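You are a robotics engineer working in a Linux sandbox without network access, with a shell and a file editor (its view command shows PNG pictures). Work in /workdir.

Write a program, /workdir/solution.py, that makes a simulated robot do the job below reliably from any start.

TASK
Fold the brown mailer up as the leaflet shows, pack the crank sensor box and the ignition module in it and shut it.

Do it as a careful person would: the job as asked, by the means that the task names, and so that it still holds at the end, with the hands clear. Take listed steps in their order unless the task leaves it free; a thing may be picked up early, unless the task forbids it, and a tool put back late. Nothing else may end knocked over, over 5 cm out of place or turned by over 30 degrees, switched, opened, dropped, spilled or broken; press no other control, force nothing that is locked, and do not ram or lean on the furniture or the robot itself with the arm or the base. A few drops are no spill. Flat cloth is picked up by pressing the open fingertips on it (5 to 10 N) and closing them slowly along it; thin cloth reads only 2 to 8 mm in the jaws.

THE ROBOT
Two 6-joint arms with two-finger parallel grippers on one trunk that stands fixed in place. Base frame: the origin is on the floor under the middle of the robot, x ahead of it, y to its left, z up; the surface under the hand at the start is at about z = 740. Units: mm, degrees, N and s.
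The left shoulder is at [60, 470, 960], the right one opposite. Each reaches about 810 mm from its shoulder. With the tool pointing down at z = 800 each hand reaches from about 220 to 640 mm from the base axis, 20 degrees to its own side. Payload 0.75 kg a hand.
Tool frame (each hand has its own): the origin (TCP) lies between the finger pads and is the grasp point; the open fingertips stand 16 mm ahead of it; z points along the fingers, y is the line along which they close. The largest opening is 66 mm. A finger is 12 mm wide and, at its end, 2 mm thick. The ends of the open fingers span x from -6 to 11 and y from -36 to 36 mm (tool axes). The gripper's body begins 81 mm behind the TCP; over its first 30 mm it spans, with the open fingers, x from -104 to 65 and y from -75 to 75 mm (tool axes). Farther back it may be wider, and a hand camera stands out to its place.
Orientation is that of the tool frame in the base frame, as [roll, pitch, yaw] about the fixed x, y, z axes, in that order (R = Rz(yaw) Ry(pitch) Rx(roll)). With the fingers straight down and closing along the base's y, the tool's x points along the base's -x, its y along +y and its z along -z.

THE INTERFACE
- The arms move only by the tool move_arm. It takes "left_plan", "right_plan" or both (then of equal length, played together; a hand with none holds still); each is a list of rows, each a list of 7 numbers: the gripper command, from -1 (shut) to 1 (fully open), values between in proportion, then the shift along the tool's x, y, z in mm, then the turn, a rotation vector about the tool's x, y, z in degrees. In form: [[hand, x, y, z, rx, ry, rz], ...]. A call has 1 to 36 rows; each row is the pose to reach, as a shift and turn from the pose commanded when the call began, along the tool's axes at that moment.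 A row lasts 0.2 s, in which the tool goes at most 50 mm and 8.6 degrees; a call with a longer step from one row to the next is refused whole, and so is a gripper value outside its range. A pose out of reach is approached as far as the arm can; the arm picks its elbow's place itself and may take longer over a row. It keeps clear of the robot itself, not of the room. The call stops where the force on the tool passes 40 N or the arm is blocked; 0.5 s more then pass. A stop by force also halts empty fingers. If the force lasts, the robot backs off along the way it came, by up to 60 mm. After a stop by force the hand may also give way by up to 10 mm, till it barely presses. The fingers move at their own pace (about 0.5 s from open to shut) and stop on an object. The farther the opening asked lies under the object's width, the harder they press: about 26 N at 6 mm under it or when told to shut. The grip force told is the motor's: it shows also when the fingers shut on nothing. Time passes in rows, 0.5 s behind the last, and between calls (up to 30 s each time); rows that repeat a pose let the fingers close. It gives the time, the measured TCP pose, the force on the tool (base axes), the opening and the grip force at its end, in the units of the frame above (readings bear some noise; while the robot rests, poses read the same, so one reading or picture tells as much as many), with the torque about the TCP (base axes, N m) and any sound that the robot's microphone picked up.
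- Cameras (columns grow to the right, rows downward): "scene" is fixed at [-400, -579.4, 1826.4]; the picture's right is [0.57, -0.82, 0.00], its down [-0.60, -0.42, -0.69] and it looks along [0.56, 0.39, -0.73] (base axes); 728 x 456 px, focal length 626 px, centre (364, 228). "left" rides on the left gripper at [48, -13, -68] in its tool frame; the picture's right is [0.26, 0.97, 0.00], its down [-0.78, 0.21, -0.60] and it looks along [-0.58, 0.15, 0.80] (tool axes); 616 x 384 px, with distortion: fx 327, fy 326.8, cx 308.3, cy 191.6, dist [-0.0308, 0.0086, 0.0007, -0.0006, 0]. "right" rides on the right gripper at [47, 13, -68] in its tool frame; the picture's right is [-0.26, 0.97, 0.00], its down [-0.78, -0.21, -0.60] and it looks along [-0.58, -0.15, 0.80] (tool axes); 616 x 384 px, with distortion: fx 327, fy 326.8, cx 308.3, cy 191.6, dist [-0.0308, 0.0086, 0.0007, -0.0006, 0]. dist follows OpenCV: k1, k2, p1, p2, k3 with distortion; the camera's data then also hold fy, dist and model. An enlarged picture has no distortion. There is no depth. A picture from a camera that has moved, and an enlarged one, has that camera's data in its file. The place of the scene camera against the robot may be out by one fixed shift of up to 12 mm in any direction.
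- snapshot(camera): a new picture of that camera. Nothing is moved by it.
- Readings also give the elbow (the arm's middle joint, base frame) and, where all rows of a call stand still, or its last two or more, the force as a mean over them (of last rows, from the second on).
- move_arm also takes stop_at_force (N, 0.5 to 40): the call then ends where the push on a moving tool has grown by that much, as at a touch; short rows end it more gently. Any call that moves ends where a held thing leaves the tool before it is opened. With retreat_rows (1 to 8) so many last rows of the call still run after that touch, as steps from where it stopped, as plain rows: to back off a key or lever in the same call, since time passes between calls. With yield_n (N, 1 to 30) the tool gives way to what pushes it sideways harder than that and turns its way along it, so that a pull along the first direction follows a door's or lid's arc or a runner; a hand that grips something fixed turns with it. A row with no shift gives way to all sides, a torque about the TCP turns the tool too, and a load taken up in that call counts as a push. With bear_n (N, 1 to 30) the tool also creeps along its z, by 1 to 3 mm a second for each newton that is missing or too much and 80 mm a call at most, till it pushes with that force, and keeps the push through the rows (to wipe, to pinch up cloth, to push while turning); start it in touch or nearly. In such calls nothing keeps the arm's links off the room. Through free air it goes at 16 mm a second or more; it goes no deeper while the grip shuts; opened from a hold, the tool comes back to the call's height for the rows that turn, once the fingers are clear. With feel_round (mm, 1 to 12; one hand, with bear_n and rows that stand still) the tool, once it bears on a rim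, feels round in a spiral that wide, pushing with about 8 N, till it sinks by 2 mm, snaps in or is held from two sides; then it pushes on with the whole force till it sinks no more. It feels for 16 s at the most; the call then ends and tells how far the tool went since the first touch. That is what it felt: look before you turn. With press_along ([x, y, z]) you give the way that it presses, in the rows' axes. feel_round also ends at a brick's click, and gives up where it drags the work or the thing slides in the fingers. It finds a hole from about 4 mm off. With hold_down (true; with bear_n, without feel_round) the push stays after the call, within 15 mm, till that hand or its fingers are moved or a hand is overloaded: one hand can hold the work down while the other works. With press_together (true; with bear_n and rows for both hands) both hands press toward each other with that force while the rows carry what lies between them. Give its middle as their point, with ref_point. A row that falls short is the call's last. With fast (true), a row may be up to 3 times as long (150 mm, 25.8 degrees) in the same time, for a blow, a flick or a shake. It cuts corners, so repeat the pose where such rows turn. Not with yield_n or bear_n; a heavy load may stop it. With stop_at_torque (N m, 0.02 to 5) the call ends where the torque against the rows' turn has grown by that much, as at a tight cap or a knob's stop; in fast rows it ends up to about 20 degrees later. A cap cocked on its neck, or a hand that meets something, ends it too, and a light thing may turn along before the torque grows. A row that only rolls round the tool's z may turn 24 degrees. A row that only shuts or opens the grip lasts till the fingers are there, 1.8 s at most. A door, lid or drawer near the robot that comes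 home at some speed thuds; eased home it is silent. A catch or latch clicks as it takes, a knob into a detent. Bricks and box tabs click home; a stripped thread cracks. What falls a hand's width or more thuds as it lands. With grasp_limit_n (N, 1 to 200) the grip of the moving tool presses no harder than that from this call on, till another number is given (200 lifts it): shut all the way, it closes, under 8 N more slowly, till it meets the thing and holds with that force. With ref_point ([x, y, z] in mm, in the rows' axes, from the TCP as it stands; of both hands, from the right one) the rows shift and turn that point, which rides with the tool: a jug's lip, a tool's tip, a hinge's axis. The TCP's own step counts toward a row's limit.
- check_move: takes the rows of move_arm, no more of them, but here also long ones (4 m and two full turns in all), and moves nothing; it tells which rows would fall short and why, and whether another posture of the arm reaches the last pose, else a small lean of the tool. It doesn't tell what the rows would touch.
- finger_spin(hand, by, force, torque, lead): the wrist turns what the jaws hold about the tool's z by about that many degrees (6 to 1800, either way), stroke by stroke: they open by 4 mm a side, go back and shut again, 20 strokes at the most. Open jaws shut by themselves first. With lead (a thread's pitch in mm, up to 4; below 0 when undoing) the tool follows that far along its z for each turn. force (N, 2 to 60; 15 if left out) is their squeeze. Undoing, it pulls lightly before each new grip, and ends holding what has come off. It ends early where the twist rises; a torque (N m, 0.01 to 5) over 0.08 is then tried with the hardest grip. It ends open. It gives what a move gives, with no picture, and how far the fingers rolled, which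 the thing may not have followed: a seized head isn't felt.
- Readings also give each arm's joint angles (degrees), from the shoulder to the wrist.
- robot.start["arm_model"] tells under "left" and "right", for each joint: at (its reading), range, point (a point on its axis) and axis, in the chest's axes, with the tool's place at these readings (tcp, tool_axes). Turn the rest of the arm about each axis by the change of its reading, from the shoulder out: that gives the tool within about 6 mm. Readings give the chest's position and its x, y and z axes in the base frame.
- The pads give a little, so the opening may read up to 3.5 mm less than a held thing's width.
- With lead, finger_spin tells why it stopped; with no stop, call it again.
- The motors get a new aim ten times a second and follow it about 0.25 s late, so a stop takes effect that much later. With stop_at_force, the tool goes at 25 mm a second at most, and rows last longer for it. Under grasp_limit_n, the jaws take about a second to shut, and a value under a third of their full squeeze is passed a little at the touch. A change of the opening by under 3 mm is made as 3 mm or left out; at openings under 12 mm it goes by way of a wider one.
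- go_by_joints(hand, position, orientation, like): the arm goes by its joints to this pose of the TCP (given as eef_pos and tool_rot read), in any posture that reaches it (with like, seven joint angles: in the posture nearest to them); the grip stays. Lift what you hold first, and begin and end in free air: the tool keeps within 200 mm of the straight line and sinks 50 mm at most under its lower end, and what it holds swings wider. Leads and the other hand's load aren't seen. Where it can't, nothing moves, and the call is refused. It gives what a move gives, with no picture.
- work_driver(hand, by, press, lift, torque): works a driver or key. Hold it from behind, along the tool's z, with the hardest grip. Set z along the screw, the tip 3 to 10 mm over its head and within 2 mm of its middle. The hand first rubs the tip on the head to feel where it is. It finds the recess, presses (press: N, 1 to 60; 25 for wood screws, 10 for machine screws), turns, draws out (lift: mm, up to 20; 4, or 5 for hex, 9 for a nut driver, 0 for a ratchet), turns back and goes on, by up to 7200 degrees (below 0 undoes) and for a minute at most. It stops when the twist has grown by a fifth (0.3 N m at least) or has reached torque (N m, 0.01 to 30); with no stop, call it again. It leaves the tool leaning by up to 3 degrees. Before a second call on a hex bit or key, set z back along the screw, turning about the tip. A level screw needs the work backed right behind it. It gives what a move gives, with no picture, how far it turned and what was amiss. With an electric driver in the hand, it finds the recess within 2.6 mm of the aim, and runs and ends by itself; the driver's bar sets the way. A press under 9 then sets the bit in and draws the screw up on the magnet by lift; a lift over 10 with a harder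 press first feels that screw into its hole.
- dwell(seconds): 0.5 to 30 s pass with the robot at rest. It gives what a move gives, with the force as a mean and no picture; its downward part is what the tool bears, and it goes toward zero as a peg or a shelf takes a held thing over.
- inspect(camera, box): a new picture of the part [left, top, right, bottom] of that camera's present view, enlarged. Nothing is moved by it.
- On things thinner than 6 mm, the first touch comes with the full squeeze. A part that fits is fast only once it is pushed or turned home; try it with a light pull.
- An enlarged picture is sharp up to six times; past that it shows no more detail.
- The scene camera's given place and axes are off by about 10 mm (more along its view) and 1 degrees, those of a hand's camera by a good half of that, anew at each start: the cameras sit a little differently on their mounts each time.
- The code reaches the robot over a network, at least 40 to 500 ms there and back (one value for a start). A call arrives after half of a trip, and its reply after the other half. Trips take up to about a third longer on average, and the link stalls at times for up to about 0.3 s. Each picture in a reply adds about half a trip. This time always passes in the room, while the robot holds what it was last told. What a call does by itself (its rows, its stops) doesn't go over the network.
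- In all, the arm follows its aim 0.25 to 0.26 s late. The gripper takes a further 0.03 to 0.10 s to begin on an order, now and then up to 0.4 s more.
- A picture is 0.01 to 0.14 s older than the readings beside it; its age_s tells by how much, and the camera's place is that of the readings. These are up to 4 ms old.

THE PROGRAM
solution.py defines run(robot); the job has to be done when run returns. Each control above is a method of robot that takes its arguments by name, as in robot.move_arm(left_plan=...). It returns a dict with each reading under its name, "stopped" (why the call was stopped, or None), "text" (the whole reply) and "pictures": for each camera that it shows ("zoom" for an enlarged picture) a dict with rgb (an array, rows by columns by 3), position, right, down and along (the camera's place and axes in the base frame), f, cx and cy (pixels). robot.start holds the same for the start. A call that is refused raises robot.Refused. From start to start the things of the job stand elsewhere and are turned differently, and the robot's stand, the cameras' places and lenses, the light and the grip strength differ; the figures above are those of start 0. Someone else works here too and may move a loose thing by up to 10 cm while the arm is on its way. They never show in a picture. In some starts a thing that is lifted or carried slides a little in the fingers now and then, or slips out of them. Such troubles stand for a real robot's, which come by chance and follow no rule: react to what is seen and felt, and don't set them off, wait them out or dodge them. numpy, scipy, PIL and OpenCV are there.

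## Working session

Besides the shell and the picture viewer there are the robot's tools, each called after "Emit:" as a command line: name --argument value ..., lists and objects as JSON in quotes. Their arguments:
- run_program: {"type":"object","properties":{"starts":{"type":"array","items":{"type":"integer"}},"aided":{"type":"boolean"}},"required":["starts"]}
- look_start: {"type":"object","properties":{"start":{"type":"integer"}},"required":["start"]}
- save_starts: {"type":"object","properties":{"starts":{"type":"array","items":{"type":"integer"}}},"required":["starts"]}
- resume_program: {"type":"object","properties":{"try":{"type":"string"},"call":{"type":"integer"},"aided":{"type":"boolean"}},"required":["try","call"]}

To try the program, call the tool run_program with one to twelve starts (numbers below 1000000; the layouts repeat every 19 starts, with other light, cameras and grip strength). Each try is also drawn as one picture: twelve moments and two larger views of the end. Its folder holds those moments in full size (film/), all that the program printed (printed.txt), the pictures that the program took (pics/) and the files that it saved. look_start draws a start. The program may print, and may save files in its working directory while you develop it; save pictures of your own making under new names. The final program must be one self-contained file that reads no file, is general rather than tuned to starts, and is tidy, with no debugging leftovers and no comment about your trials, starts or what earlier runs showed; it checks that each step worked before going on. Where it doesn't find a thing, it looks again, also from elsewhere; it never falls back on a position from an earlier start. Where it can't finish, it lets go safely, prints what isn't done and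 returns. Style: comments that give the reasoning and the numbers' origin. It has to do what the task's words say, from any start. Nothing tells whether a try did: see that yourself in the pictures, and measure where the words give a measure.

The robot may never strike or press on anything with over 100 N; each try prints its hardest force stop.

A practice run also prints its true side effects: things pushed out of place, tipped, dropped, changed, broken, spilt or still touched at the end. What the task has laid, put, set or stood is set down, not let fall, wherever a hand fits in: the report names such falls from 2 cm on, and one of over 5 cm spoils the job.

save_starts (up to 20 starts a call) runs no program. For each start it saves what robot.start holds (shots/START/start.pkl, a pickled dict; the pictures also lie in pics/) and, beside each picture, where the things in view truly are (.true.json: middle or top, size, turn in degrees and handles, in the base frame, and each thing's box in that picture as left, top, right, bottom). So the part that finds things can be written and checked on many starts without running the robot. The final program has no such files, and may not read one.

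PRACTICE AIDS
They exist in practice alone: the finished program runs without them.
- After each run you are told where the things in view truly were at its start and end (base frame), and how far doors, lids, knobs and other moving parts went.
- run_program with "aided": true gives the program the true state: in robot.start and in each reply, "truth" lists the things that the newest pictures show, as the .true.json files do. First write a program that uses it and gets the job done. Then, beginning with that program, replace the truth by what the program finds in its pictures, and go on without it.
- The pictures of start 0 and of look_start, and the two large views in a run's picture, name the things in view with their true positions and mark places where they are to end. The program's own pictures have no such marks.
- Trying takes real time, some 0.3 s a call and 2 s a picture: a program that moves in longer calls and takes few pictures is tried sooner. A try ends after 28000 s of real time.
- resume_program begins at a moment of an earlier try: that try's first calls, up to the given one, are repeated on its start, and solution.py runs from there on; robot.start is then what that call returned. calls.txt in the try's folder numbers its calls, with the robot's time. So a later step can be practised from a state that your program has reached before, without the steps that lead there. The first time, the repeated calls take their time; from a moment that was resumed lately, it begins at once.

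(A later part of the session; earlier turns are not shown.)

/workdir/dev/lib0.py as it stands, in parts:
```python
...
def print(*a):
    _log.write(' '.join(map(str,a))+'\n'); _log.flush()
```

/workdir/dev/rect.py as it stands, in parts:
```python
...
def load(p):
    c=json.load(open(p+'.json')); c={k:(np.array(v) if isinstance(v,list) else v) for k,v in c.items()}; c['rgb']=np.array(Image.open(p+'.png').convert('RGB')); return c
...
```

```bash
cd /workdir; ls; wc -l dev/*.py
```

```text
dev
log.txt
mk.sh
mont.py
pics
runs
shots
solution.py
start0
   17 dev/a2.py
   31 dev/a3.py
   12 dev/a4.py
   19 dev/a5.py
   96 dev/ctl.py
   62 dev/dry.py
   18 dev/e1.py
   23 dev/e10.py
   32 dev/e11.py
   23 dev/e12.py
   26 dev/e13.py
    2 dev/e14.py
    9 dev/e15.py
   23 dev/e2.py
   20 dev/e3.py
   20 dev/e4.py
   26 dev/e5.py
   21 dev/e6.py
   31 dev/e7.py
   27 dev/e8.py
   35 dev/e9.py
    5 dev/env.py
   50 dev/flat.py
   23 dev/kin.py
   98 dev/lib0.py
    9 dev/mv.py
  103 dev/ops.py
   10 dev/rect.py
   10 dev/tr.py
  881 total
```

```bash
cd /workdir; cat dev/lib0.py dev/kin.py dev/ctl.py
```

```text
import numpy as np, pickle, cv2
from PIL import Image
from scipy.spatial.transform import Rotation as Rot
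np.set_printoptions(precision=1,suppress=True,linewidth=200)
A=lambda *v: np.array(v,float)
unit=lambda v: np.asarray(v,float)/np.linalg.norm(v)
def rotv(v): return Rot.from_rotvec(v,degrees=True).as_matrix()
def logr(R): return Rot.from_matrix(R).as_rotvec(degrees=True)
def rpy(r): return Rot.from_euler('xyz',r,degrees=True).as_matrix()
def to_rpy(R): return Rot.from_matrix(R).as_euler('xyz',degrees=True)
def frame(z,y=None,x=None):
    z=unit(z)
    if y is not None:
        y=np.asarray(y,float); y=unit(y-z*(y@z)); x=np.cross(y,z)
    else:
        x=np.asarray(x,float); x=unit(x-z*(x@z)); y=np.cross(z,x)
    return np.column_stack([x,y,z])
DOWN=np.diag([-1.,1,-1])
class Rig:
    def __init__(s,robot):
        s.r=robot; s.last=robot.start; s.log=[]
        s.cmd={}; s.g={}
        for h in('left','right'):
            s.cmd[h]=s.read(h); s.g[h]=s.last[h+'_gripper_width']/33-1
    def read(s,h): return A(*s.last[h+'_eef_pos']),rpy(s.last[h+'_tool_rot'])
    def force(s,h): return A(*s.last[h+'_ft_force'])
    def note(s,r):
        if 'left_eef_pos' in r: s.last=r
        return r
    def joints(s,h,p,R,like=None):
        kw={} if like is None else dict(like=like)
        s.note(s.r.go_by_joints(hand=h,position=list(map(float,p)),orientation=list(map(float,to_rpy(R))),**kw)); s.cmd[h]=(A(*p),R)
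    def move(s,left=None,right=None,step=40,turn=8,hold=0,**kw):
        """each: list of (p,R,g) waypoints (None keeps), same count"""
        P={h:w for h,w in(('left',left),('right',right)) if w is not None}
        P={h:([w] if isinstance(w,tuple) else w) for h,w in P.items()}
        n=max(len(w) for w in P.values())
        cur={h:(*s.cmd[h],s.g[h]) for h in P}; rows={h:[] for h in P}
        for i in range(n):
            nx={}
            for h,w in P.items():
                t=w[min(i,len(w)-1)]; t=tuple(t)+(None,)*(3-len(t))
                nx[h]=tuple(c if v is None else (np.asarray(v,float) if j<2 else v) for j,(v,c) in enumerate(zip(t,cur[h])))
            k=max(max(1,int(np.ceil(np.linalg.norm(nx[h][0]-cur[h][0])/step)),int(np.ceil(np.linalg.norm(logr(cur[h][1].T@nx[h][1]))/turn))) for h in P)
            for h in P:
                a,b=cur[h],nx[h]; w=logr(a[1].T@b[1])
                for j in range(1,k+1):
                    f=j/k; rows[h].append((a[0]+f*(b[0]-a[0]),a[1]@rotv(w*f),a[2]+f*(b[2]-a[2])))
            cur=nx
        for h in P: rows[h]+=[rows[h][-1]]*hold
        N=len(next(iter(rows.values())))
        for i in range(0,N,20 if N>36 else 36):
            args={}
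            for h in P:
                p0,R0=s.cmd[h]; ch=rows[h][i:i+(20 if N>36 else 36)]
                args[h+'_plan']=[[float(np.clip(g,-1,1)),*map(float,R0.T@(p-p0)),*map(float,logr(R0.T@R))] for p,R,g in ch]
            r=s.note(s.r.move_arm(**args,**kw))
            for h in P:
                p,R,g=rows[h][i:i+(20 if N>36 else 36)][-1]; s.cmd[h]=(p,R); s.g[h]=g
            s.log.append(({h:s.cmd[h] for h in P},{k:v for k,v in r.items() if k not in('text','pictures')})); pickle.dump(s.log,open('moves.pkl','wb'))
            extra={k:v for k,v in r.items() if not any(t in k for t in('eef_pos','tool_rot','ft_','mean force','gripper_','joint angles','elbow','chest','time','text','truth','pictures','stopped','allow a turn','stops so far'))}
            if extra: print('   extra',extra)
            if any('out of reach' in k for k in extra): r['stopped']='short'
            if r['stopped']:
                print('   STOP',r['stopped'])
                for h in P: s.cmd[h]=s.read(h)
                break
        return r
    def st(s,tag,hs=('left','right')):
        o=f"{tag:10s} t={s.last['time']:.0f}"
        for h in hs:
            p,R=s.read(h); o+=f" | {h[0].upper()} p={p} e={p-s.cmd[h][0]} r={logr(R@s.cmd[h][1].T)} F={s.force(h)} w={s.last[h+'_gripper_width']}"
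        print(o)
    def truth(s,r=None):
        r=r or s.last
        return {t['name'].replace('brown mailer ',''):t for t in r.get('truth',[])}
    def angles(s,tag='',r=None):
        T=s.truth(r); o=''
        for n,t in sorted(T.items()):
            if 'now' in t and abs(t['now'])>0.5: o+=' '+''.join(w[0] for w in n.split()).upper()+f"={t['now']:.0f}"
        b=T.get('brown mailer')
        print(f'   [{tag}]',(b['centre'],b['yaw'],b['tilt']) if b else None,o)
    def snap(s,cam,name=None,box=None):
        r=s.r.snapshot(camera=cam) if box is None else s.r.inspect(camera=cam,box=[int(v) for v in box])
        p=r['pictures'][cam if box is None else 'zoom']
        if name:
            Image.fromarray(p['rgb']).save(name+'.png')
            pickle.dump(dict(pic=p,last={k:v for k,v in s.last.items() if k!='pictures'},truth=r.get('truth'),cmd=s.cmd),open(name+'.pkl','wb'))
        s.lastpic=r
        return p
    def zoom(s,name,c,half):
        p=s.scene if hasattr(s,'scene') else s.r.start['pictures'].get('scene') or s.snap('scene')
        s.scene=p
        d=A(*c)-p['position']; z=d@p['along']; u=p['cx']+p['f']*(d@p['right'])/z; v=p['cy']+p['f']*(d@p['down'])/z; h=half*p['f']/z
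        return s.snap('scene',name,[max(0,u-h*1.6),max(0,v-h),min(728,u+h*1.6),min(456,v+h)])
_log=open('log.txt','w')
def print(*a):
    _log.write(' '.join(map(str,a))+'\n'); _log.flush()
SIGN={'left':-1.,'right':1.}
QLO=A(-175,-104,2,-175,-105,-175); QHI=A(175,70,178,175,126,175)
def rx(a): c,s=np.cos(np.radians(a)),np.sin(np.radians(a)); return np.array([[1,0,0],[0,c,-s],[0,s,c]])
def ry(a): c,s=np.cos(np.radians(a)),np.sin(np.radians(a)); return np.array([[c,0,s],[0,1,0],[-s,0,c]])
def rz(a): c,s=np.cos(np.radians(a)),np.sin(np.radians(a)); return np.array([[c,-s,0],[s,c,0],[0,0,1]])
FLANGE=np.array([[0,0,1.],[0,1,0],[-1,0,0]])
def fk(h,q,full=False):
    s=SIGN[h]; p0=A(60,-470*s,960); R0=rz(s*q[0]); R1=R0@ry(q[1]); p1=p0+R1@A(60,0,300)
    R2=R1@ry(q[2]-90); p2=p1+R2@A(300,0,0); R3=R2@rx(s*q[3]); R4=R3@ry(q[4]); R5=R4@rx(s*q[5]); p=p2+R5@A(199.7,0,0)
    if full: return p,R5@FLANGE,[p0,p0,p1,p2,p2,p2],[s*A(0,0,1),R0[:,1],R0[:,1],s*R2[:,0],R3[:,1],s*R4[:,0]]
    return p,R5@FLANGE
def ik(h,p,R,flip=False):
    s=SIGN[h]; w=p-199.7*R[:,2]-A(60,-470*s,960); yaw=np.degrees(np.arctan2(w[1],w[0])); r=np.hypot(w[0],w[1]); d=np.hypot(r,w[2]); L=np.hypot(60,300)
    if d>L+300-0.5: return None
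    a=np.degrees(np.arccos((L*L+d*d-300**2)/(2*L*d))); b=np.degrees(np.arccos((L*L+300**2-d*d)/(600*L))); o=np.degrees(np.arctan2(60,300))
    q1=np.degrees(np.arctan2(r,w[2]))-a-o; q2=180-b+o
    M=(rz(yaw)@ry(q1+q2-90)).T@R@FLANGE.T
    q4=np.degrees(np.arccos(np.clip(M[0,0],-1,1))); q3=np.degrees(np.arctan2(M[1,0],-M[2,0])); q5=np.degrees(np.arctan2(M[0,1],M[0,2]))
    if flip: q4=-q4; q3=(q3+360)%360-180; q5=(q5+360)%360-180
    return A(s*yaw,q1,q2,s*q3,q4,s*q5)
def qof(r,h): return np.delete(np.array(r[h+'_joint angles'],float),2)
def jac(h,q):
    p,R,P,Z=fk(h,q,True); return np.array([np.r_[np.cross(z,p-o)*np.pi/180,z] for o,z in zip(P,Z)]).T
TIP=A(3.3,0,16)
SAG=A(0,.16,.16,1.0,.5,0); SOFT=A(.5,.2,.22,1.25,.6,2.0); PLAY=A(.26,.6,.4,.1,.1,.35)
def grav(h,q):
    p,R,P,Z=fk(h,q,True)
    ms=[(0.8,(P[1]+P[2])/2+A(0,0,30),2),(0.7,(P[2]+P[3])/2,3),(0.85,P[3]+R@A(-10,0,85),6)]
    return np.array([sum(np.cross(c-P[j],A(0,0,-9.81*m))@Z[j] for m,c,k in ms if j<k)/1000 for j in range(6)])
def ik_near(h,p,R,q0):
    best=None
    for flip in(False,True):
        q=ik(h,p,R,flip)
        if q is None: return None
        if best is None or np.abs(q-q0).sum()<np.abs(best-q0).sum(): best=q
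    return best
class Ctl(Rig):
    """poses are (tip, R, opening mm) in the work frame W (blank frame), true geometry"""
    def __init__(s,robot,dq,Wp,WR):
        Rig.__init__(s,robot); s.dq=dq; s.Wp=A(*Wp); s.WR=WR
        s.o={h:np.zeros(6) for h in SIGN}; s.bias={h:np.zeros(6) for h in SIGN}; s.des={}; s.qd={}; s.was={}; s.F={h:np.zeros(3) for h in SIGN}
        for h in SIGN: s.resync(h)
    def resync(s,h):
        s.qd[h]=s.q(h); s.des[h]=(*s.tip(h),s.last[h+'_gripper_width']); s.o[h]*=0; s.bias[h]*=0; s.F[h]=np.zeros(3); s.was[h]=(s.qd[h],0)
        s.cmd[h]=fk(h,s.qd[h]-SAG*grav(h,s.qd[h]))
    def q(s,h): return ik_near(h,*s.read(h),qof(s.last,h))
    def tip(s,h):
        p,R=fk(h,s.q(h)+s.dq[h]); return s.WR.T@(p+R@TIP-s.Wp),s.WR.T@R
    def motor(s,h,p,R,q0):
        q=ik_near(h,s.Wp+s.WR@(p-R@TIP),s.WR@R,q0)
        if q is None or np.any(q<QLO) or np.any(q>QHI): raise ValueError(f'out of reach {h} {p} {q}')
        return q-s.dq[h]
    def jump(s,h,p,R):
        q=s.motor(h,A(*p),R,A(50,10,90,0,60,0)); cp,cR=fk(h,q-SAG*grav(h,q))
        s.joints(h,cp,cR,like=list(map(float,np.insert(q,2,0)))); s.o[h]=np.clip(q-SAG*grav(h,q)-s.q(h)+SAG*grav(h,q),-PLAY,PLAY); s.qd[h]=q; s.des[h]=(A(*p),R,s.des[h][2]); s.bias[h]*=0; s.was[h]=(q,0)
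    def aimq(s,h):
        q=s.qd[h]; o=s.o[h]; d=0
        if s.F[h].any():
            p,R,P,Z=fk(h,q,True); t=p+R@TIP; d=SOFT*np.array([np.cross(t-c,s.WR@s.F[h])@z for c,z in zip(P,Z)])/1000
        q0,d0=s.was.get(h,(q,d)); s.was[h]=(q,d)
        s.o[h]=o=np.clip(o+4*(q-q0)+4*(d-d0)*np.exp(-np.abs(q-q0)/0.1),-PLAY,PLAY)
        return q-SAG*grav(h,q)+o+d+s.bias[h]
    def press(s,h,F,n=2):
        F0=s.F[h]; rows=[]
        for i in range(1,n+1): s.F[h]=F0+(A(*F)-F0)*i/n; rows.append((*fk(h,s.aimq(h)),s.g[h]))
        return s.move(**{h:rows},step=49,turn=8.5)
    def go(s,left=None,right=None,step=25,turn=6,hold=0,**kw):
        P={h:([w] if isinstance(w,tuple) else w) for h,w in(('left',left),('right',right)) if w is not None}
        rows={h:[] for h in P}
        for i in range(max(map(len,P.values()))):
            nx={}; FF={}
            for h,w in P.items():
                t=tuple(w[min(i,len(w)-1)]); t+=(None,)*(4-len(t)); FF[h]=(s.F[h],s.F[h] if t[3] is None else A(*t[3])); nx[h]=tuple(c if v is None else (np.asarray(v,float) if j<2 else v) for j,(v,c) in enumerate(zip(t,s.des[h])))
            k=max(max(1,int(np.ceil(np.linalg.norm(nx[h][0]-s.des[h][0])/step)),int(np.ceil(np.linalg.norm(logr(s.des[h][1].T@nx[h][1]))/turn))) for h in P)
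            for h in P:
                a,b=s.des[h],nx[h]; w=logr(a[1].T@b[1])
                for j in range(1,k+1):
                    f=j/k; s.F[h]=FF[h][0]*(1-f)+FF[h][1]*f; q=s.motor(h,a[0]+f*(b[0]-a[0]),a[1]@rotv(w*f),s.qd[h])
                    s.qd[h]=q
                    rows[h].append((*fk(h,s.aimq(h)),(a[2]+f*(b[2]-a[2]))/33-1))
                s.des[h]=b
        r=s.move(**rows,step=49,turn=8.5,hold=hold,**kw)
        if r['stopped']:
            for h in P: s.resync(h)
        return r
    def err(s,h): return s.tip(h)[0]-s.des[h][0]
    def settle(s,*hs,tol=1.0,n=3):
        for i in range(n):
            rows={}
            for h in hs:
                if np.linalg.norm(s.err(h))<tol: continue
                q=s.qd[h]; e=q-s.q(h); big=np.abs(e)>A(.05,.05,.07,.15,.15,.5)
                s.bias[h]+=np.where(big,0.8*e,0)*(np.sign(e)*s.o[h]>0.9*PLAY)
                s.o[h]=np.where(big,np.sign(e)*PLAY,s.o[h])
                rows[h]=(*fk(h,q-SAG*grav(h,q)+s.o[h]+s.bias[h]),s.g[h])
            if not rows: return
            s.move(**rows,step=49,turn=8.5,hold=1)
    def st(s,tag,hs=('left','right')):
        o=f"{tag:9s} t={s.last['time']:.0f}"
        for h in hs: o+=f" | {h[0].upper()} {s.tip(h)[0]} e={s.err(h)} F={np.round(s.WR.T@s.force(h))} w={s.last[h+'_gripper_width']:.0f}"
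        print(o,s.ang())
    def now(s,n,default=45): return s.truth().get(n,{'now':default})['now']
    def ang(s):
        T=s.truth(); o=''
        for n,t in sorted(T.items()):
            if 'now' in t and abs(t['now'])>0.5: o+=' '+''.join(w[0] for w in n.split()).upper()+f"={t['now']:.0f}"
        b=T.get('brown mailer')
        if b: o=f"B{np.round(s.WR.T@(A(*b['centre'])-s.Wp)).astype(int)}/{b['yaw']+90-to_rpy(s.WR)[2]:.0f}/{b['tilt']}"+o
        return o
    def see(s,name,c=(0,0,30),half=130): return s.zoom(name,s.Wp+s.WR@A(*c),half)
def aim(az,pitch,spin=0):
    """tool z heads to azimuth az, pitch below level; spin 0: jaws close sideways, camera underneath/near side"""
    return rz(az)@ry(pitch-90)@DOWN@rz(spin)
DQ12={'left':A(.24,.02,-.06,.02,-.78,1.83),'right':A(1.14,.15,-.03,-2.1,-1.17,-.88)}

UP=A(0,0,1); Z3=A(0,0,0)
def arc(c,out,r,a,off=0):
    """point r from hinge c on a panel raised by a; off: toward its outer (under) face"""
    a=np.radians(a); d=out*np.cos(a)+UP*np.sin(a); n=out*np.sin(a)-UP*np.cos(a); return A(*c)+r*d+off*n,d
```

```bash
cd /workdir; cat dev/ops.py dev/e14.py dev/e15.py; cat mk.sh
```

```text
def fin(R,w,d): return R[:,1]*np.sign(R[:,1]@d)*(w/2+.3)
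def short(G,*ns): return ' '.join(f"{''.join(w[0] for w in n.split()).upper()}={G.now(n,np.nan):.0f}" for n in ns)
def hold(G,h,p,R,w,F=25):
    p=A(*p,0); G.go(**{h:(p+UP*14,R,w)}); G.settle(h); G.go(**{h:(p+UP*5,)},step=5); G.press(h,(0,0,-F)); G.st('hold',(h,))
def unhold(G,h,z=100):
    G.press(h,(0,0,0),1); G.go(**{h:(G.des[h][0]+UP*z,)})
def edge_fold(G,h,names,c,out,r,R,top,push,w=66,push0=None):
    low=fin(R,w,out); c=A(*c)-low; along=np.cross(UP,out); push0=push0 or push
    def st(t):
        p=G.tip(h)[0]-c; F=G.WR.T@G.force(h); a=np.arctan2(p[2],p@out); print(f"  {t:6s} r={np.hypot(p@out,p[2]):.1f} a={np.degrees(a):.1f} {short(G,*names)} x={p@along:.1f} Fr={F@out*np.cos(a)+F[2]*np.sin(a):.1f} Fl={F@along:.1f}",G.ang().split('/')[0]); return np.hypot(p@out,p[2])
    G.go(**{h:(c+out*(r+9)+UP*25,R,w,Z3)}); G.go(**{h:(c+out*(r+9)+UP*8,)}); G.settle(h)
    G.go(**{h:[(c+out*(r+7)+UP*-1,),(None,None,None,-3*UP)]},step=3)
    G.go(**{h:[(c+out*(r-1)+UP*-1,),(None,None,None,-out*push0-4*UP)]},step=2); st('edge')
    for seg in(np.r_[np.arange(0,22,1),np.arange(22,41,1.5)],np.arange(42,top+1,3)):
        W=[]
        for a in seg:
            p,d=arc(c,out,r-1.5,a,1); W.append((p,None,None,-d*np.interp(a,[2,7,25,60],[push0,push,push,push*.6])))
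        G.go(**{h:W})
        if st(f'a{a}')<r-10: break
    G.go(**{h:(p+d*15,None,None,Z3)},step=5); st('free'); return G.now(names[-1])>8
def facept(c,out,r,a,R,w,L=13):
    """tip pose so that the outer finger's inner face holds a panel at angle a"""
    face=np.degrees(np.arcsin(-R[2,2]))-5
    e=arc(c,out,r,a,3)[0]-L*arc(c,out,r,max(a,face))[1]; e[2]=max(e[2],1)
    return (e-fin(R,w,out),R,w)
X=A(1,0,0); Y=A(0,1,0)
def about(c,M,p): return A(*c)+M@(A(*p)-A(*c))
def start12(robot):
    G=Ctl(robot,DQ12,(349,-57.7,740),rz(3.05))
    G.jump('left',(30,500,250),aim(0,90,0)); G.jump('right',(30,-300,250),aim(0,90,0)); G.snap('scene'); return G
def retrack(G):
    """true base pose from the hinge pivots"""
    T=G.truth(); P={'front wall':(-54,0),'back wall':(54,0),'left outer wall':(0,93.3),'right outer wall':(0,-93.3)}
    ks=[k for k in P if k in T]; a=np.array([P[k] for k in ks]+[(0,0)]); b=np.array([T[k]['pivot'][:2] for k in ks]+[T['brown mailer']['centre'][:2]])
    za=(a-a.mean(0))@[1,1j]; zb=(b-b.mean(0))@[1,1j]; yaw=np.degrees(np.angle((zb*za.conj()).sum())); WR=rz(yaw); Wp=A(*(b.mean(0)-WR[:2,:2]@a.mean(0)),740)
    print('  retrack',G.WR.T@(Wp-G.Wp),round(yaw-to_rpy(G.WR)[2],1))
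    for h in SIGN:
        p,R,w=G.des[h]; G.des[h]=(WR.T@(G.Wp+G.WR@p-Wp),WR.T@G.WR@R,w); G.F[h]=WR.T@G.WR@G.F[h]
    G.Wp,G.WR=Wp,WR
def lift(G,h,name,c,out,r,R,push,T,segs,w=66,rate=1):
    low=fin(R,w,out); c=A(*c)-low; along=np.cross(UP,out); o=''
    def st():
        p=G.tip(h)[0]-c; F=G.WR.T@G.force(h); return f" [r{np.hypot(p@out,p[2]):.0f} a{np.degrees(np.arctan2(p[2]+1.5,p@out)):.1f} c{G.now(name):.1f} x{p@along:.0f} F{F@out:.0f},{F[2]:.0f}]",np.hypot(p@out,p[2])
    G.go(**{h:(c+out*(r+9)+UP*20,R,w,Z3)}); G.go(**{h:(c+out*(r+9)+UP*8,)}); G.settle(h)
    G.go(**{h:[(c+out*(r+5)+UP*-1,),(None,None,None,-2*UP),(c+out*(r-2)+UP*-1,),(None,None,None,-out*min(push,10)-2*UP)]},step=3); o+=st()[0]; a0=0
    for a1 in segs:
        W=[]
        for a in np.arange(a0+rate,a1+.01,rate):
            p,d=arc(c,out,r-2.5,a,1); W.append((p,None,None,-d*np.interp(a,[1,6],[min(push,10),push])+np.cross(along,d)*-T*min(1,a/10)))
        G.go(**{h:W}); a0=a1; t,rr=st(); o+=t
        if rr<r-9: break
    G.go(**{h:(p+d*15,None,None,Z3)},step=8); print(name,'push',push,o,'rest',G.now(name),G.ang().split()[0]); return G.now(name)>4
I=np.interp
def lower(tip,R,w=66,d=-UP): return (A(*tip)-fin(R,w,d),R,w)
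def drag(G,h,cx,cy,yaw,F=10):
    G.press(h,(0,0,-F),1); p,R=G.tip(h); M=G.WR.T@rz(yaw); goal=G.WR.T@(A(cx,cy,740)-G.Wp)+M@p; goalR=M@R; goal[2]=G.des[h][0][2]; ep=Z3; ea=0
    for i in range(4):
        G.go(**{h:(goal+ep,rz(ea)@goalR)},step=12,turn=3); p,R=G.tip(h); e=(goal-p)*A(1,1,0); a=logr(goalR@R.T)[2]; print('  drag',e,round(a,1),G.ang().split()[0])
        if np.linalg.norm(e)<3 and abs(a)<1: break
        ep=ep+e; ea+=a
    G.go(**{h:(A(p[0],p[1],goal[2]),rz(-a)@goalR)}); retrack(G)
FC=A(-54,0,1.5); BC=A(54,0,1.5)
def stage1(G):
    h='right'; R=aim(90,80,90)
    G.jump('left',(150,60,120),aim(-55,50,0)); G.jump('right',(181,-150,120),R)
    hold(G,'left',(175,30),aim(-55,50,0),66,28)
    if not lift(G,h,'right lid wing',(181,-82,1.5),-Y,53.5,R,18,4,(60,),rate=1.7): return
    G.go(right=[lower((181,-160,25),aim(90,60,90)),lower((181,-150,8),aim(90,32,90)),lower((181,-135,2),aim(90,30,90)),lower((181,-102,2),aim(90,30,90))],step=15)
    unhold(G,'left',40); Rh=aim(-90,90,90); G.go(left=[((60,40,50),aim(-70,70,40)),((-88,0,30),Rh)]); hold(G,'left',(-88,0),Rh,66,13)
    def F(a,c): return lower(about(c,ry(-a),(181,I(a,[0,20],[-102,-92]),3)),aim(90,I(a,[0,15,40],[30,15,6]),90-.85*a),66,ry(-a)@-UP)
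    G.go(right=[F(a,FC) for a in(2,5,10,20,30,40,50,60,69)],step=15); G.st('rise')
    G.go(right=[F(a,FC) for a in(55,45,35,27)],step=20); unhold(G,'left',60)
    G.go(right=[F(a,FC) for a in(20,10,5,0)],step=15); G.st('down',(h,)); retrack(G)
    Rh=aim(-90,43,0); G.go(left=((-22,80,60),Rh,50)); hold(G,'left',(-22,78),Rh,50,22)
    G.go(right=[F(a,BC) for a in(2,5,10,20,30,40,50,60,70,80,90,100)]+[(F(112,BC)[0],F(100,BC)[1]),(F(118,BC)[0],)],step=15); G.st('bw')
    G.go(right=[F(a,BC) for a in(100,90,80,70,60,50,42)],step=20); G.go(right=(G.des[h][0]-Y*70,)); G.st('bw rest',(h,))
    drag(G,'left',400,0,0); unhold(G,'left',40)
def crease(G,h,name,P,ang,n,Fs):
    for F in Fs:
        a=ang(); G.go(**{h:(*P(min(a+8,178)),-n(a)*F)},hold=1); print('  crease',F,round(ang()),G.tip(h)[0],np.round(G.WR.T@G.force(h)),G.ang())
    a=ang(); G.go(**{h:(*P(a),Z3)}); return a
def frontwall(G,Fs):
    h='right'; G.jump('left',(20,58,80),aim(-90,90,-90)); G.go(left=(None,None,66)); hold(G,'left',(36,58),aim(-90,90,-90),66,25)
    c=A(-54,-58,1.5); R=aim(0,70,-90); RR=lambda a: aim(0,I(a,[25,60],[70,60]),-90)
    F=lambda a: facept(c,-X,63,a,RR(a),66,I(a,[60,130],[15,9]))
    a=G.now('front wall',22); G.go(right=(G.des[h][0]+A(0,-20,50),))
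    G.jump(h,*lower((-110,-70,120),R)[:2]); G.go(right=[lower((-119,-58,40),R),lower((-118,-58,10),R),F(a)],step=15); G.st('fw0',(h,))
    G.go(right=[F(b)+(-arc(c,-X,1,b)[1]*I(b,[50,70],[4,0])-arc(Z3,-X,0,b,4)[0],) for b in np.linspace(a,135,16)],step=15); G.st('fw',(h,))
    def ang(): p,R=G.tip(h); p=p+fin(R,66,-X)-c; return np.degrees(np.arctan2(p[2],-p[0]))+2
    top=crease(G,h,'front wall',F,ang,lambda a: arc(Z3,-X,0,a,1)[0],Fs)
    G.go(right=[F(b) for b in np.linspace(top,top/2-10,8)],step=15); G.st('fw rest',(h,))
    G.go(right=(G.des[h][0]+A(-5,0,70),)); unhold(G,'left',80); retrack(G)
def backwall(G,Fs):
    h='right'; Rh=aim(-90,50,0); G.jump('left',(0,170,90),Rh); hold(G,'left',(0,150),Rh,66,28)
    def P(a,y=None,r=None):
        R=aim(I(a,[50,100,140,170],[90,105,105,90]),I(a,[60,100,150],[8,25,58]),35)
        return (about(BC,ry(-a),(54+(r or I(a,[112,138],[127,53])),y or I(a,[95,115,138],[-90,-75,-55]),-1)),R,0)
    a=G.now('back wall')-10; G.jump(h,A(60,-200,130),P(a)[1]); G.go(right=[P(a,-170),P(a)])
    for seg in(np.linspace(a,112,8),np.linspace(116,140,8)): G.go(right=[P(a) for a in seg],step=15); G.st('bw2',(h,))
    def ang(): p=G.tip(h)[0]-BC; return np.degrees(np.arctan2(p[2],p[0]))+2
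    top=crease(G,h,'back wall',lambda a: P(a,-55,53),ang,lambda a: arc(Z3,X,0,a,1)[0],Fs)
    a=top/2-12; G.go(right=[P(b,-55,53) for b in np.linspace(top,100,7)]+[P(a,-80,80)],step=15); G.st('bw2 rest',(h,))
    G.go(right=P(a,-170)); unhold(G,'left',60); retrack(G)
def run(robot):
    G=start12(robot); stage1(G); frontwall(G,(5,9,13,17,21,25)); backwall(G,(5,9,13,17,21,25)); G.see('end',(0,0,80),200)
def run(robot):
    G=start12(robot); h='right'
    G.jump(h,(20,0,80),aim(0,90,0))
    for R0,w,F in((aim(0,90,0),66,8),(aim(0,90,0),66,16),(aim(90,90,0),66,8),(aim(0,90,0),30,8),(aim(0,90,0),0,8),(aim(0,80,0),66,8)):
        hold(G,h,(20,0),R0,w,F); o=''
        for d,a in((A(0,60,0),0),(A(-50,0,0),0),(A(0,0,0),20),(A(50,-60,0),-20)):
            p0,Ra=G.tip(h); T0=G.truth()['brown mailer']; G.go(right=(G.des[h][0]+d,rz(a)@G.des[h][1]),step=8,turn=2)
            p1,Rb=G.tip(h); T1=G.truth()['brown mailer']; o+=f" [{(p1-p0)[:2]} {logr(Rb@Ra.T)[2]:.0f} -> {(G.WR.T@(A(*T1['centre'])-T0['centre']))[:2]} {T1['yaw']-T0['yaw']:.0f} F{np.round(G.force(h))}]"
        print(w,F,o); unhold(G,h,20); retrack(G)
#!/bin/bash
cd /workdir; cat dev/lib0.py dev/kin.py dev/ctl.py dev/ops.py dev/$1.py > solution.py; python3 dev/dry.py solution.py ${2:-12} $3 2>&1 | grep -v "body at table" | tail -25
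```

View /workdir/start0/pics/000_scene.png

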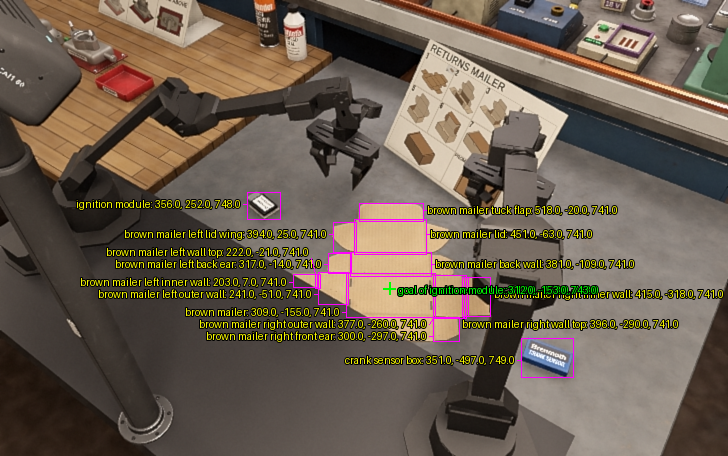

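```bash
cd /workdir; ls runs; ls runs/025_start12 runs/024_start12 runs/024_start12/film; cat dev/dry.py dev/env.py; python3 - <<'E'
import json,glob
f=glob.glob('shots/12/pics/*scene*.true.json')[0]
d=json.load(open(f))
for t in (d if isinstance(d,list) else d.get('things',d)): print(t)
E
```

```text
002_start1
003_start15
004_start12
004_start31
005_start12
006_start12
007_start12
008_start12
009_start12
010_start12
011_start12
012_start12
013_start12
014_start12
015_start12
016_start12
017_start12
018_start12
019_start12
020_start12
021_start12
022_start12
023_start12
024_start12
025_start12
026_start12
runs/024_start12:
calls.txt
end.pkl
end.png
film
film.png
log.txt
moves.pkl
pics
printed.txt
solution.py

runs/024_start12/film:
00_0s.png
01_8s.png
02_28s.png
03_41s.png
04_54s.png
05_65s.png
06_87s.png
07_98s.png
08_109s.png
09_124s.png
10_149s.png
11_164s.png

runs/025_start12:
calls.txt
film
film.png
log.txt
moves.pkl
pics
printed.txt
solution.py
import sys,pickle,numpy as np,os,json
src=open(sys.argv[1]).read(); g={}; exec(compile(src,sys.argv[1],'exec'),g); globals().update({k:v for k,v in g.items() if not k.startswith('__') and k!='print'})
start=int(sys.argv[2]) if len(sys.argv)>2 else 12
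def hand_pts(w):
    P=[]
    for sg in(-1,1):
        for z,x0,x1,yi,yo in[(16,-1.6,8.3,0.3,1.6),(-10,-10,15,2.5,12),(-34,-19,21,4.6,23),(-52,-27,30,6,26),(-81,-17,23,5,24)]:
            P+=[(x,sg*(w/2+y),z) for x in(x0,x1) for y in(yi,yo)]
    P+=[(x,y,z) for x in(-18,22) for y in np.linspace(-75,75,7) for z in(-81,-106)]
    P+=[(x,y,z) for x in(-25,25) for y in(-22,22) for z in(-130,-165,-200,-225)]
    P+=[(x,y,z) for x,z in[(-95,-104),(-106,-131),(-63,-147),(-55,-118)] for y in(-22,0,22)]
    P+=[(x,y,z) for x,z in[(58,-62),(68,-80),(45,-72)] for y in(-24,0,24)]
    return np.array(P,float)
class Fake:
    class Refused(Exception): pass
    def __init__(s):
        s.start=pickle.load(open(f'/workdir/shots/{start}/start.pkl','rb')); s.t=0; s.n=0; s.seen=set()
        s.q={h:qof(s.start,h) for h in SIGN}; s.c={h:s.q[h]-SAG*grav(h,s.q[h]) for h in SIGN}; s.w={h:66. for h in SIGN}
        s.start['truth']=s.truth=json.load(open(f'/workdir/shots/{start}/pics/000_scene.true.json'))['things']
    def rep(s):
        r=dict(stopped=None,text='',time=s.t,pictures={},truth=s.truth)
        for h in SIGN:
            p,R=fk(h,s.q[h]); r.update({h+'_eef_pos':list(p),h+'_tool_rot':list(to_rpy(R)),h+'_joint angles':list(np.insert(s.q[h],2,0)),h+'_ft_force':[0,0,0],h+'_gripper_width':s.w[h],h+'_gripper_force':0})
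        return r
    def warn(s,k,m):
        if (k,s.n) not in s.seen: s.seen.add((k,s.n)); print(f'!! call {s.n}:',k,m)
    def set(s,h,p,R,like=None):
        c=ik_near(h,p,R,s.c[h] if like is None else like)
        if c is None: s.warn(h+' reach',p); return
        if like is None and np.abs(c-s.c[h]).max()>25: s.warn(h+' joint jump',(s.c[h],c))
        s.c[h]=c; t=c+SAG*grav(h,c); s.q[h]=np.clip(s.q[h],t-PLAY,t+PLAY)
    def check(s):
        W={}
        for h in SIGN:
            p,R=fk(h,s.q[h]+DQ12[h]); P=W[h]=hand_pts(s.w[h])@R.T+p; P[:,2]+=max(0,740-P[[0,1,2,3,20,21,22,23],2].min())
            if P[40:,2].min()<744: s.warn(h+' body low',P[40:,2].min())
            if ((P[:,0]<188)&(P[:,2]<840)).any(): s.warn(h+' stand',P[(P[:,0]<188)&(P[:,2]<840)][0])
        d=np.linalg.norm(W['left'][:,None]-W['right'][None],axis=2)
        if d.min()<22: s.warn('hands near',(d.min().round(),np.unravel_index(d.argmin(),d.shape)))
    def move_arm(s,left_plan=None,right_plan=None,**kw):
        s.n+=1; P={h:w for h,w in(('left',left_plan),('right',right_plan)) if w}; c0={h:fk(h,s.c[h]) for h in P}
        N=len(next(iter(P.values()))); assert N<=36
        for i in range(N):
            for h in P:
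                r=np.array(P[h][i]); s.set(h,c0[h][0]+c0[h][1]@r[1:4],c0[h][1]@rotv(r[4:])); s.w[h]=(r[0]+1)*33
            s.check()
        s.t+=0.2*N+0.8; return s.rep()
    def go_by_joints(s,hand,position,orientation,like=None):
        s.n+=1; s.set(hand,A(*position),rpy(orientation),np.delete(np.array(like),2) if like else s.c[hand]); s.t+=2; s.check(); return s.rep()
    def dwell(s,seconds): s.n+=1; s.t+=seconds; return s.rep()
    def snapshot(s,camera): s.n+=1; return dict(pictures={camera:s.start['pictures'][camera]},truth=s.truth)
    def inspect(s,camera,box): s.n+=1; return dict(pictures={'zoom':s.start['pictures'][camera]},truth=s.truth)
os.makedirs('/tmp/dry',exist_ok=True); os.chdir('/tmp/dry')
g['_log']=open('log.txt','w')
def _rt(G):
    pass
def _drag(G,h,cx,cy,yaw):
    p,R,w=G.des[h]; G.Wp=A(cx,cy,740); G.WR=rz(yaw); G.go(**{h:(p,R)},step=500)
    for k in SIGN: G.resync(k)
_now=g['Ctl'].now
g['retrack']=_rt; g['drag']=_drag; g['Ctl'].now=lambda s,n,default=45: {'back wall':52,'front wall':24}.get(n,20)
f=Fake(); g['run'](f); print('dry ok',f.n,'calls',round(f.t),'s')
import os; _d=os.getcwd(); os.chdir('/tmp')
for _f in('lib0','kin','ctl','ops'): exec(open(f'/workdir/dev/{_f}.py').read().split('_log=')[0])
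os.chdir(_d)
def Q(h,p,R,Wp=(349,-57.7,740),yaw=3.): 
    WR=rz(yaw); q=ik(h,A(*Wp)+WR@(A(*p)-R@TIP),WR@R); return q
{'name': 'brown mailer', 'centre': [349.0, -58.0, 741.0], 'size': [186.0, 108.0, 3.0], 'yaw': -87.0, 'tilt': 0, 'foot_top_z': [740.0, 743.0], 'box': [381, 203, 469, 276]}
{'name': 'crank sensor box', 'centre': [336.0, -364.0, 749.0], 'size': [90.0, 48.0, 18.0], 'yaw': 153.0, 'tilt': 0, 'foot_top_z': [740.0, 758.0], 'box': [455, 144, 502, 172]}
{'name': 'brown mailer inside', 'top': [353.0, -57.0, 743.0], 'size': [142.0, 81.0], 'yaw': -87.0}
{'name': 'ignition module', 'centre': [399.0, 300.0, 748.0], 'size': [80.0, 48.0, 17.0], 'yaw': -128.0, 'tilt': 0, 'foot_top_z': [740.0, 757.0], 'box': [269, 352, 337, 403]}
{'name': 'brown mailer left wall top', 'centre': [340.0, 102.0, 742.0], 'moves': 'turns', 'axis': [1.0, 0.05, 0.0], 'pivot': [340.0, 98.0, 742.0], 'now': -0.0, 'shut_open': [90.0, 0.0], 'box': [368, 285, 433, 303]}
{'name': 'brown mailer left outer wall', 'centre': [342.0, 67.0, 742.0], 'moves': 'turns', 'axis': [1.0, 0.05, 0.0], 'pivot': [344.0, 35.0, 741.0], 'now': -0.0, 'shut_open': [90.0, 0.0], 'box': [367, 260, 445, 302]}
{'name': 'brown mailer left inner wall', 'centre': [338.0, 136.0, 742.0], 'handles': [[337.0, 159.0, 742.0]], 'moves': 'turns', 'axis': [1.0, 0.05, 0.0], 'pivot': [340.0, 105.0, 742.0], 'now': -0.0, 'shut_open': [90.0, 0.0], 'box': [356, 287, 432, 332]}
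{'name': 'brown mailer left front ear', 'centre': [259.0, 51.0, 742.0], 'handles': [[262.0, 70.0, 742.0]], 'moves': 'turns', 'axis': [1.0, 0.05, 0.0], 'pivot': [258.0, 27.0, 742.0], 'now': -0.0, 'shut_open': [90.0, 0.0], 'box': [441, 274, 483, 302]}
{'name': 'brown mailer left back ear', 'centre': [427.0, 60.0, 741.0], 'handles': [[422.0, 78.0, 741.0]], 'moves': 'turns', 'axis': [1.0, 0.05, 0.0], 'pivot': [430.0, 37.0, 741.0], 'now': 0.0, 'shut_open': [90.0, 0.0], 'box': [343, 251, 380, 278]}
{'name': 'brown mailer front wall', 'centre': [264.0, -62.0, 741.0], 'moves': 'turns', 'axis': [-0.05, 1.0, 0.0], 'pivot': [295.0, -61.0, 741.0], 'now': 0.0, 'shut_open': [90.0, 0.0], 'box': [446, 215, 503, 284]}
{'name': 'brown mailer back wall', 'centre': [434.0, -53.0, 741.0], 'moves': 'turns', 'axis': [0.05, -1.0, 0.0], 'pivot': [403.0, -55.0, 741.0], 'now': -0.0, 'shut_open': [90.0, 0.0], 'box': [346, 197, 412, 260]}
{'name': 'brown mailer left lid wing', 'centre': [513.0, 57.0, 741.0], 'handles': [[522.0, 80.0, 741.0]], 'moves': 'turns', 'axis': [1.0, 0.05, 0.0], 'pivot': [512.0, 33.0, 741.0], 'now': 0.0, 'shut_open': [90.0, 0.0], 'box': [292, 237, 346, 262]}
{'name': 'brown mailer right inner wall', 'centre': [359.0, -252.0, 741.0], 'handles': [[361.0, -275.0, 741.0]], 'moves': 'turns', 'axis': [-1.0, -0.05, 0.0], 'pivot': [358.0, -221.0, 741.0], 'now': -0.0, 'shut_open': [90.0, 0.0], 'box': [424, 171, 479, 195]}
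{'name': 'brown mailer right wall top', 'centre': [358.0, -217.0, 741.0], 'moves': 'turns', 'axis': [-1.0, -0.05, 0.0], 'pivot': [357.0, -214.0, 741.0], 'now': -0.0, 'shut_open': [90.0, 0.0], 'box': [423, 185, 475, 196]}
{'name': 'brown mailer right outer wall', 'centre': [356.0, -183.0, 741.0], 'moves': 'turns', 'axis': [-1.0, -0.05, 0.0], 'pivot': [354.0, -151.0, 741.0], 'now': -0.0, 'shut_open': [90.0, 0.0], 'box': [413, 186, 476, 214]}
{'name': 'brown mailer right front ear', 'centre': [271.0, -176.0, 741.0], 'handles': [[276.0, -194.0, 741.0]], 'moves': 'turns', 'axis': [-1.0, -0.05, 0.0], 'pivot': [268.0, -152.0, 741.0], 'now': -0.0, 'shut_open': [90.0, 0.0], 'box': [470, 202, 503, 221]}
```

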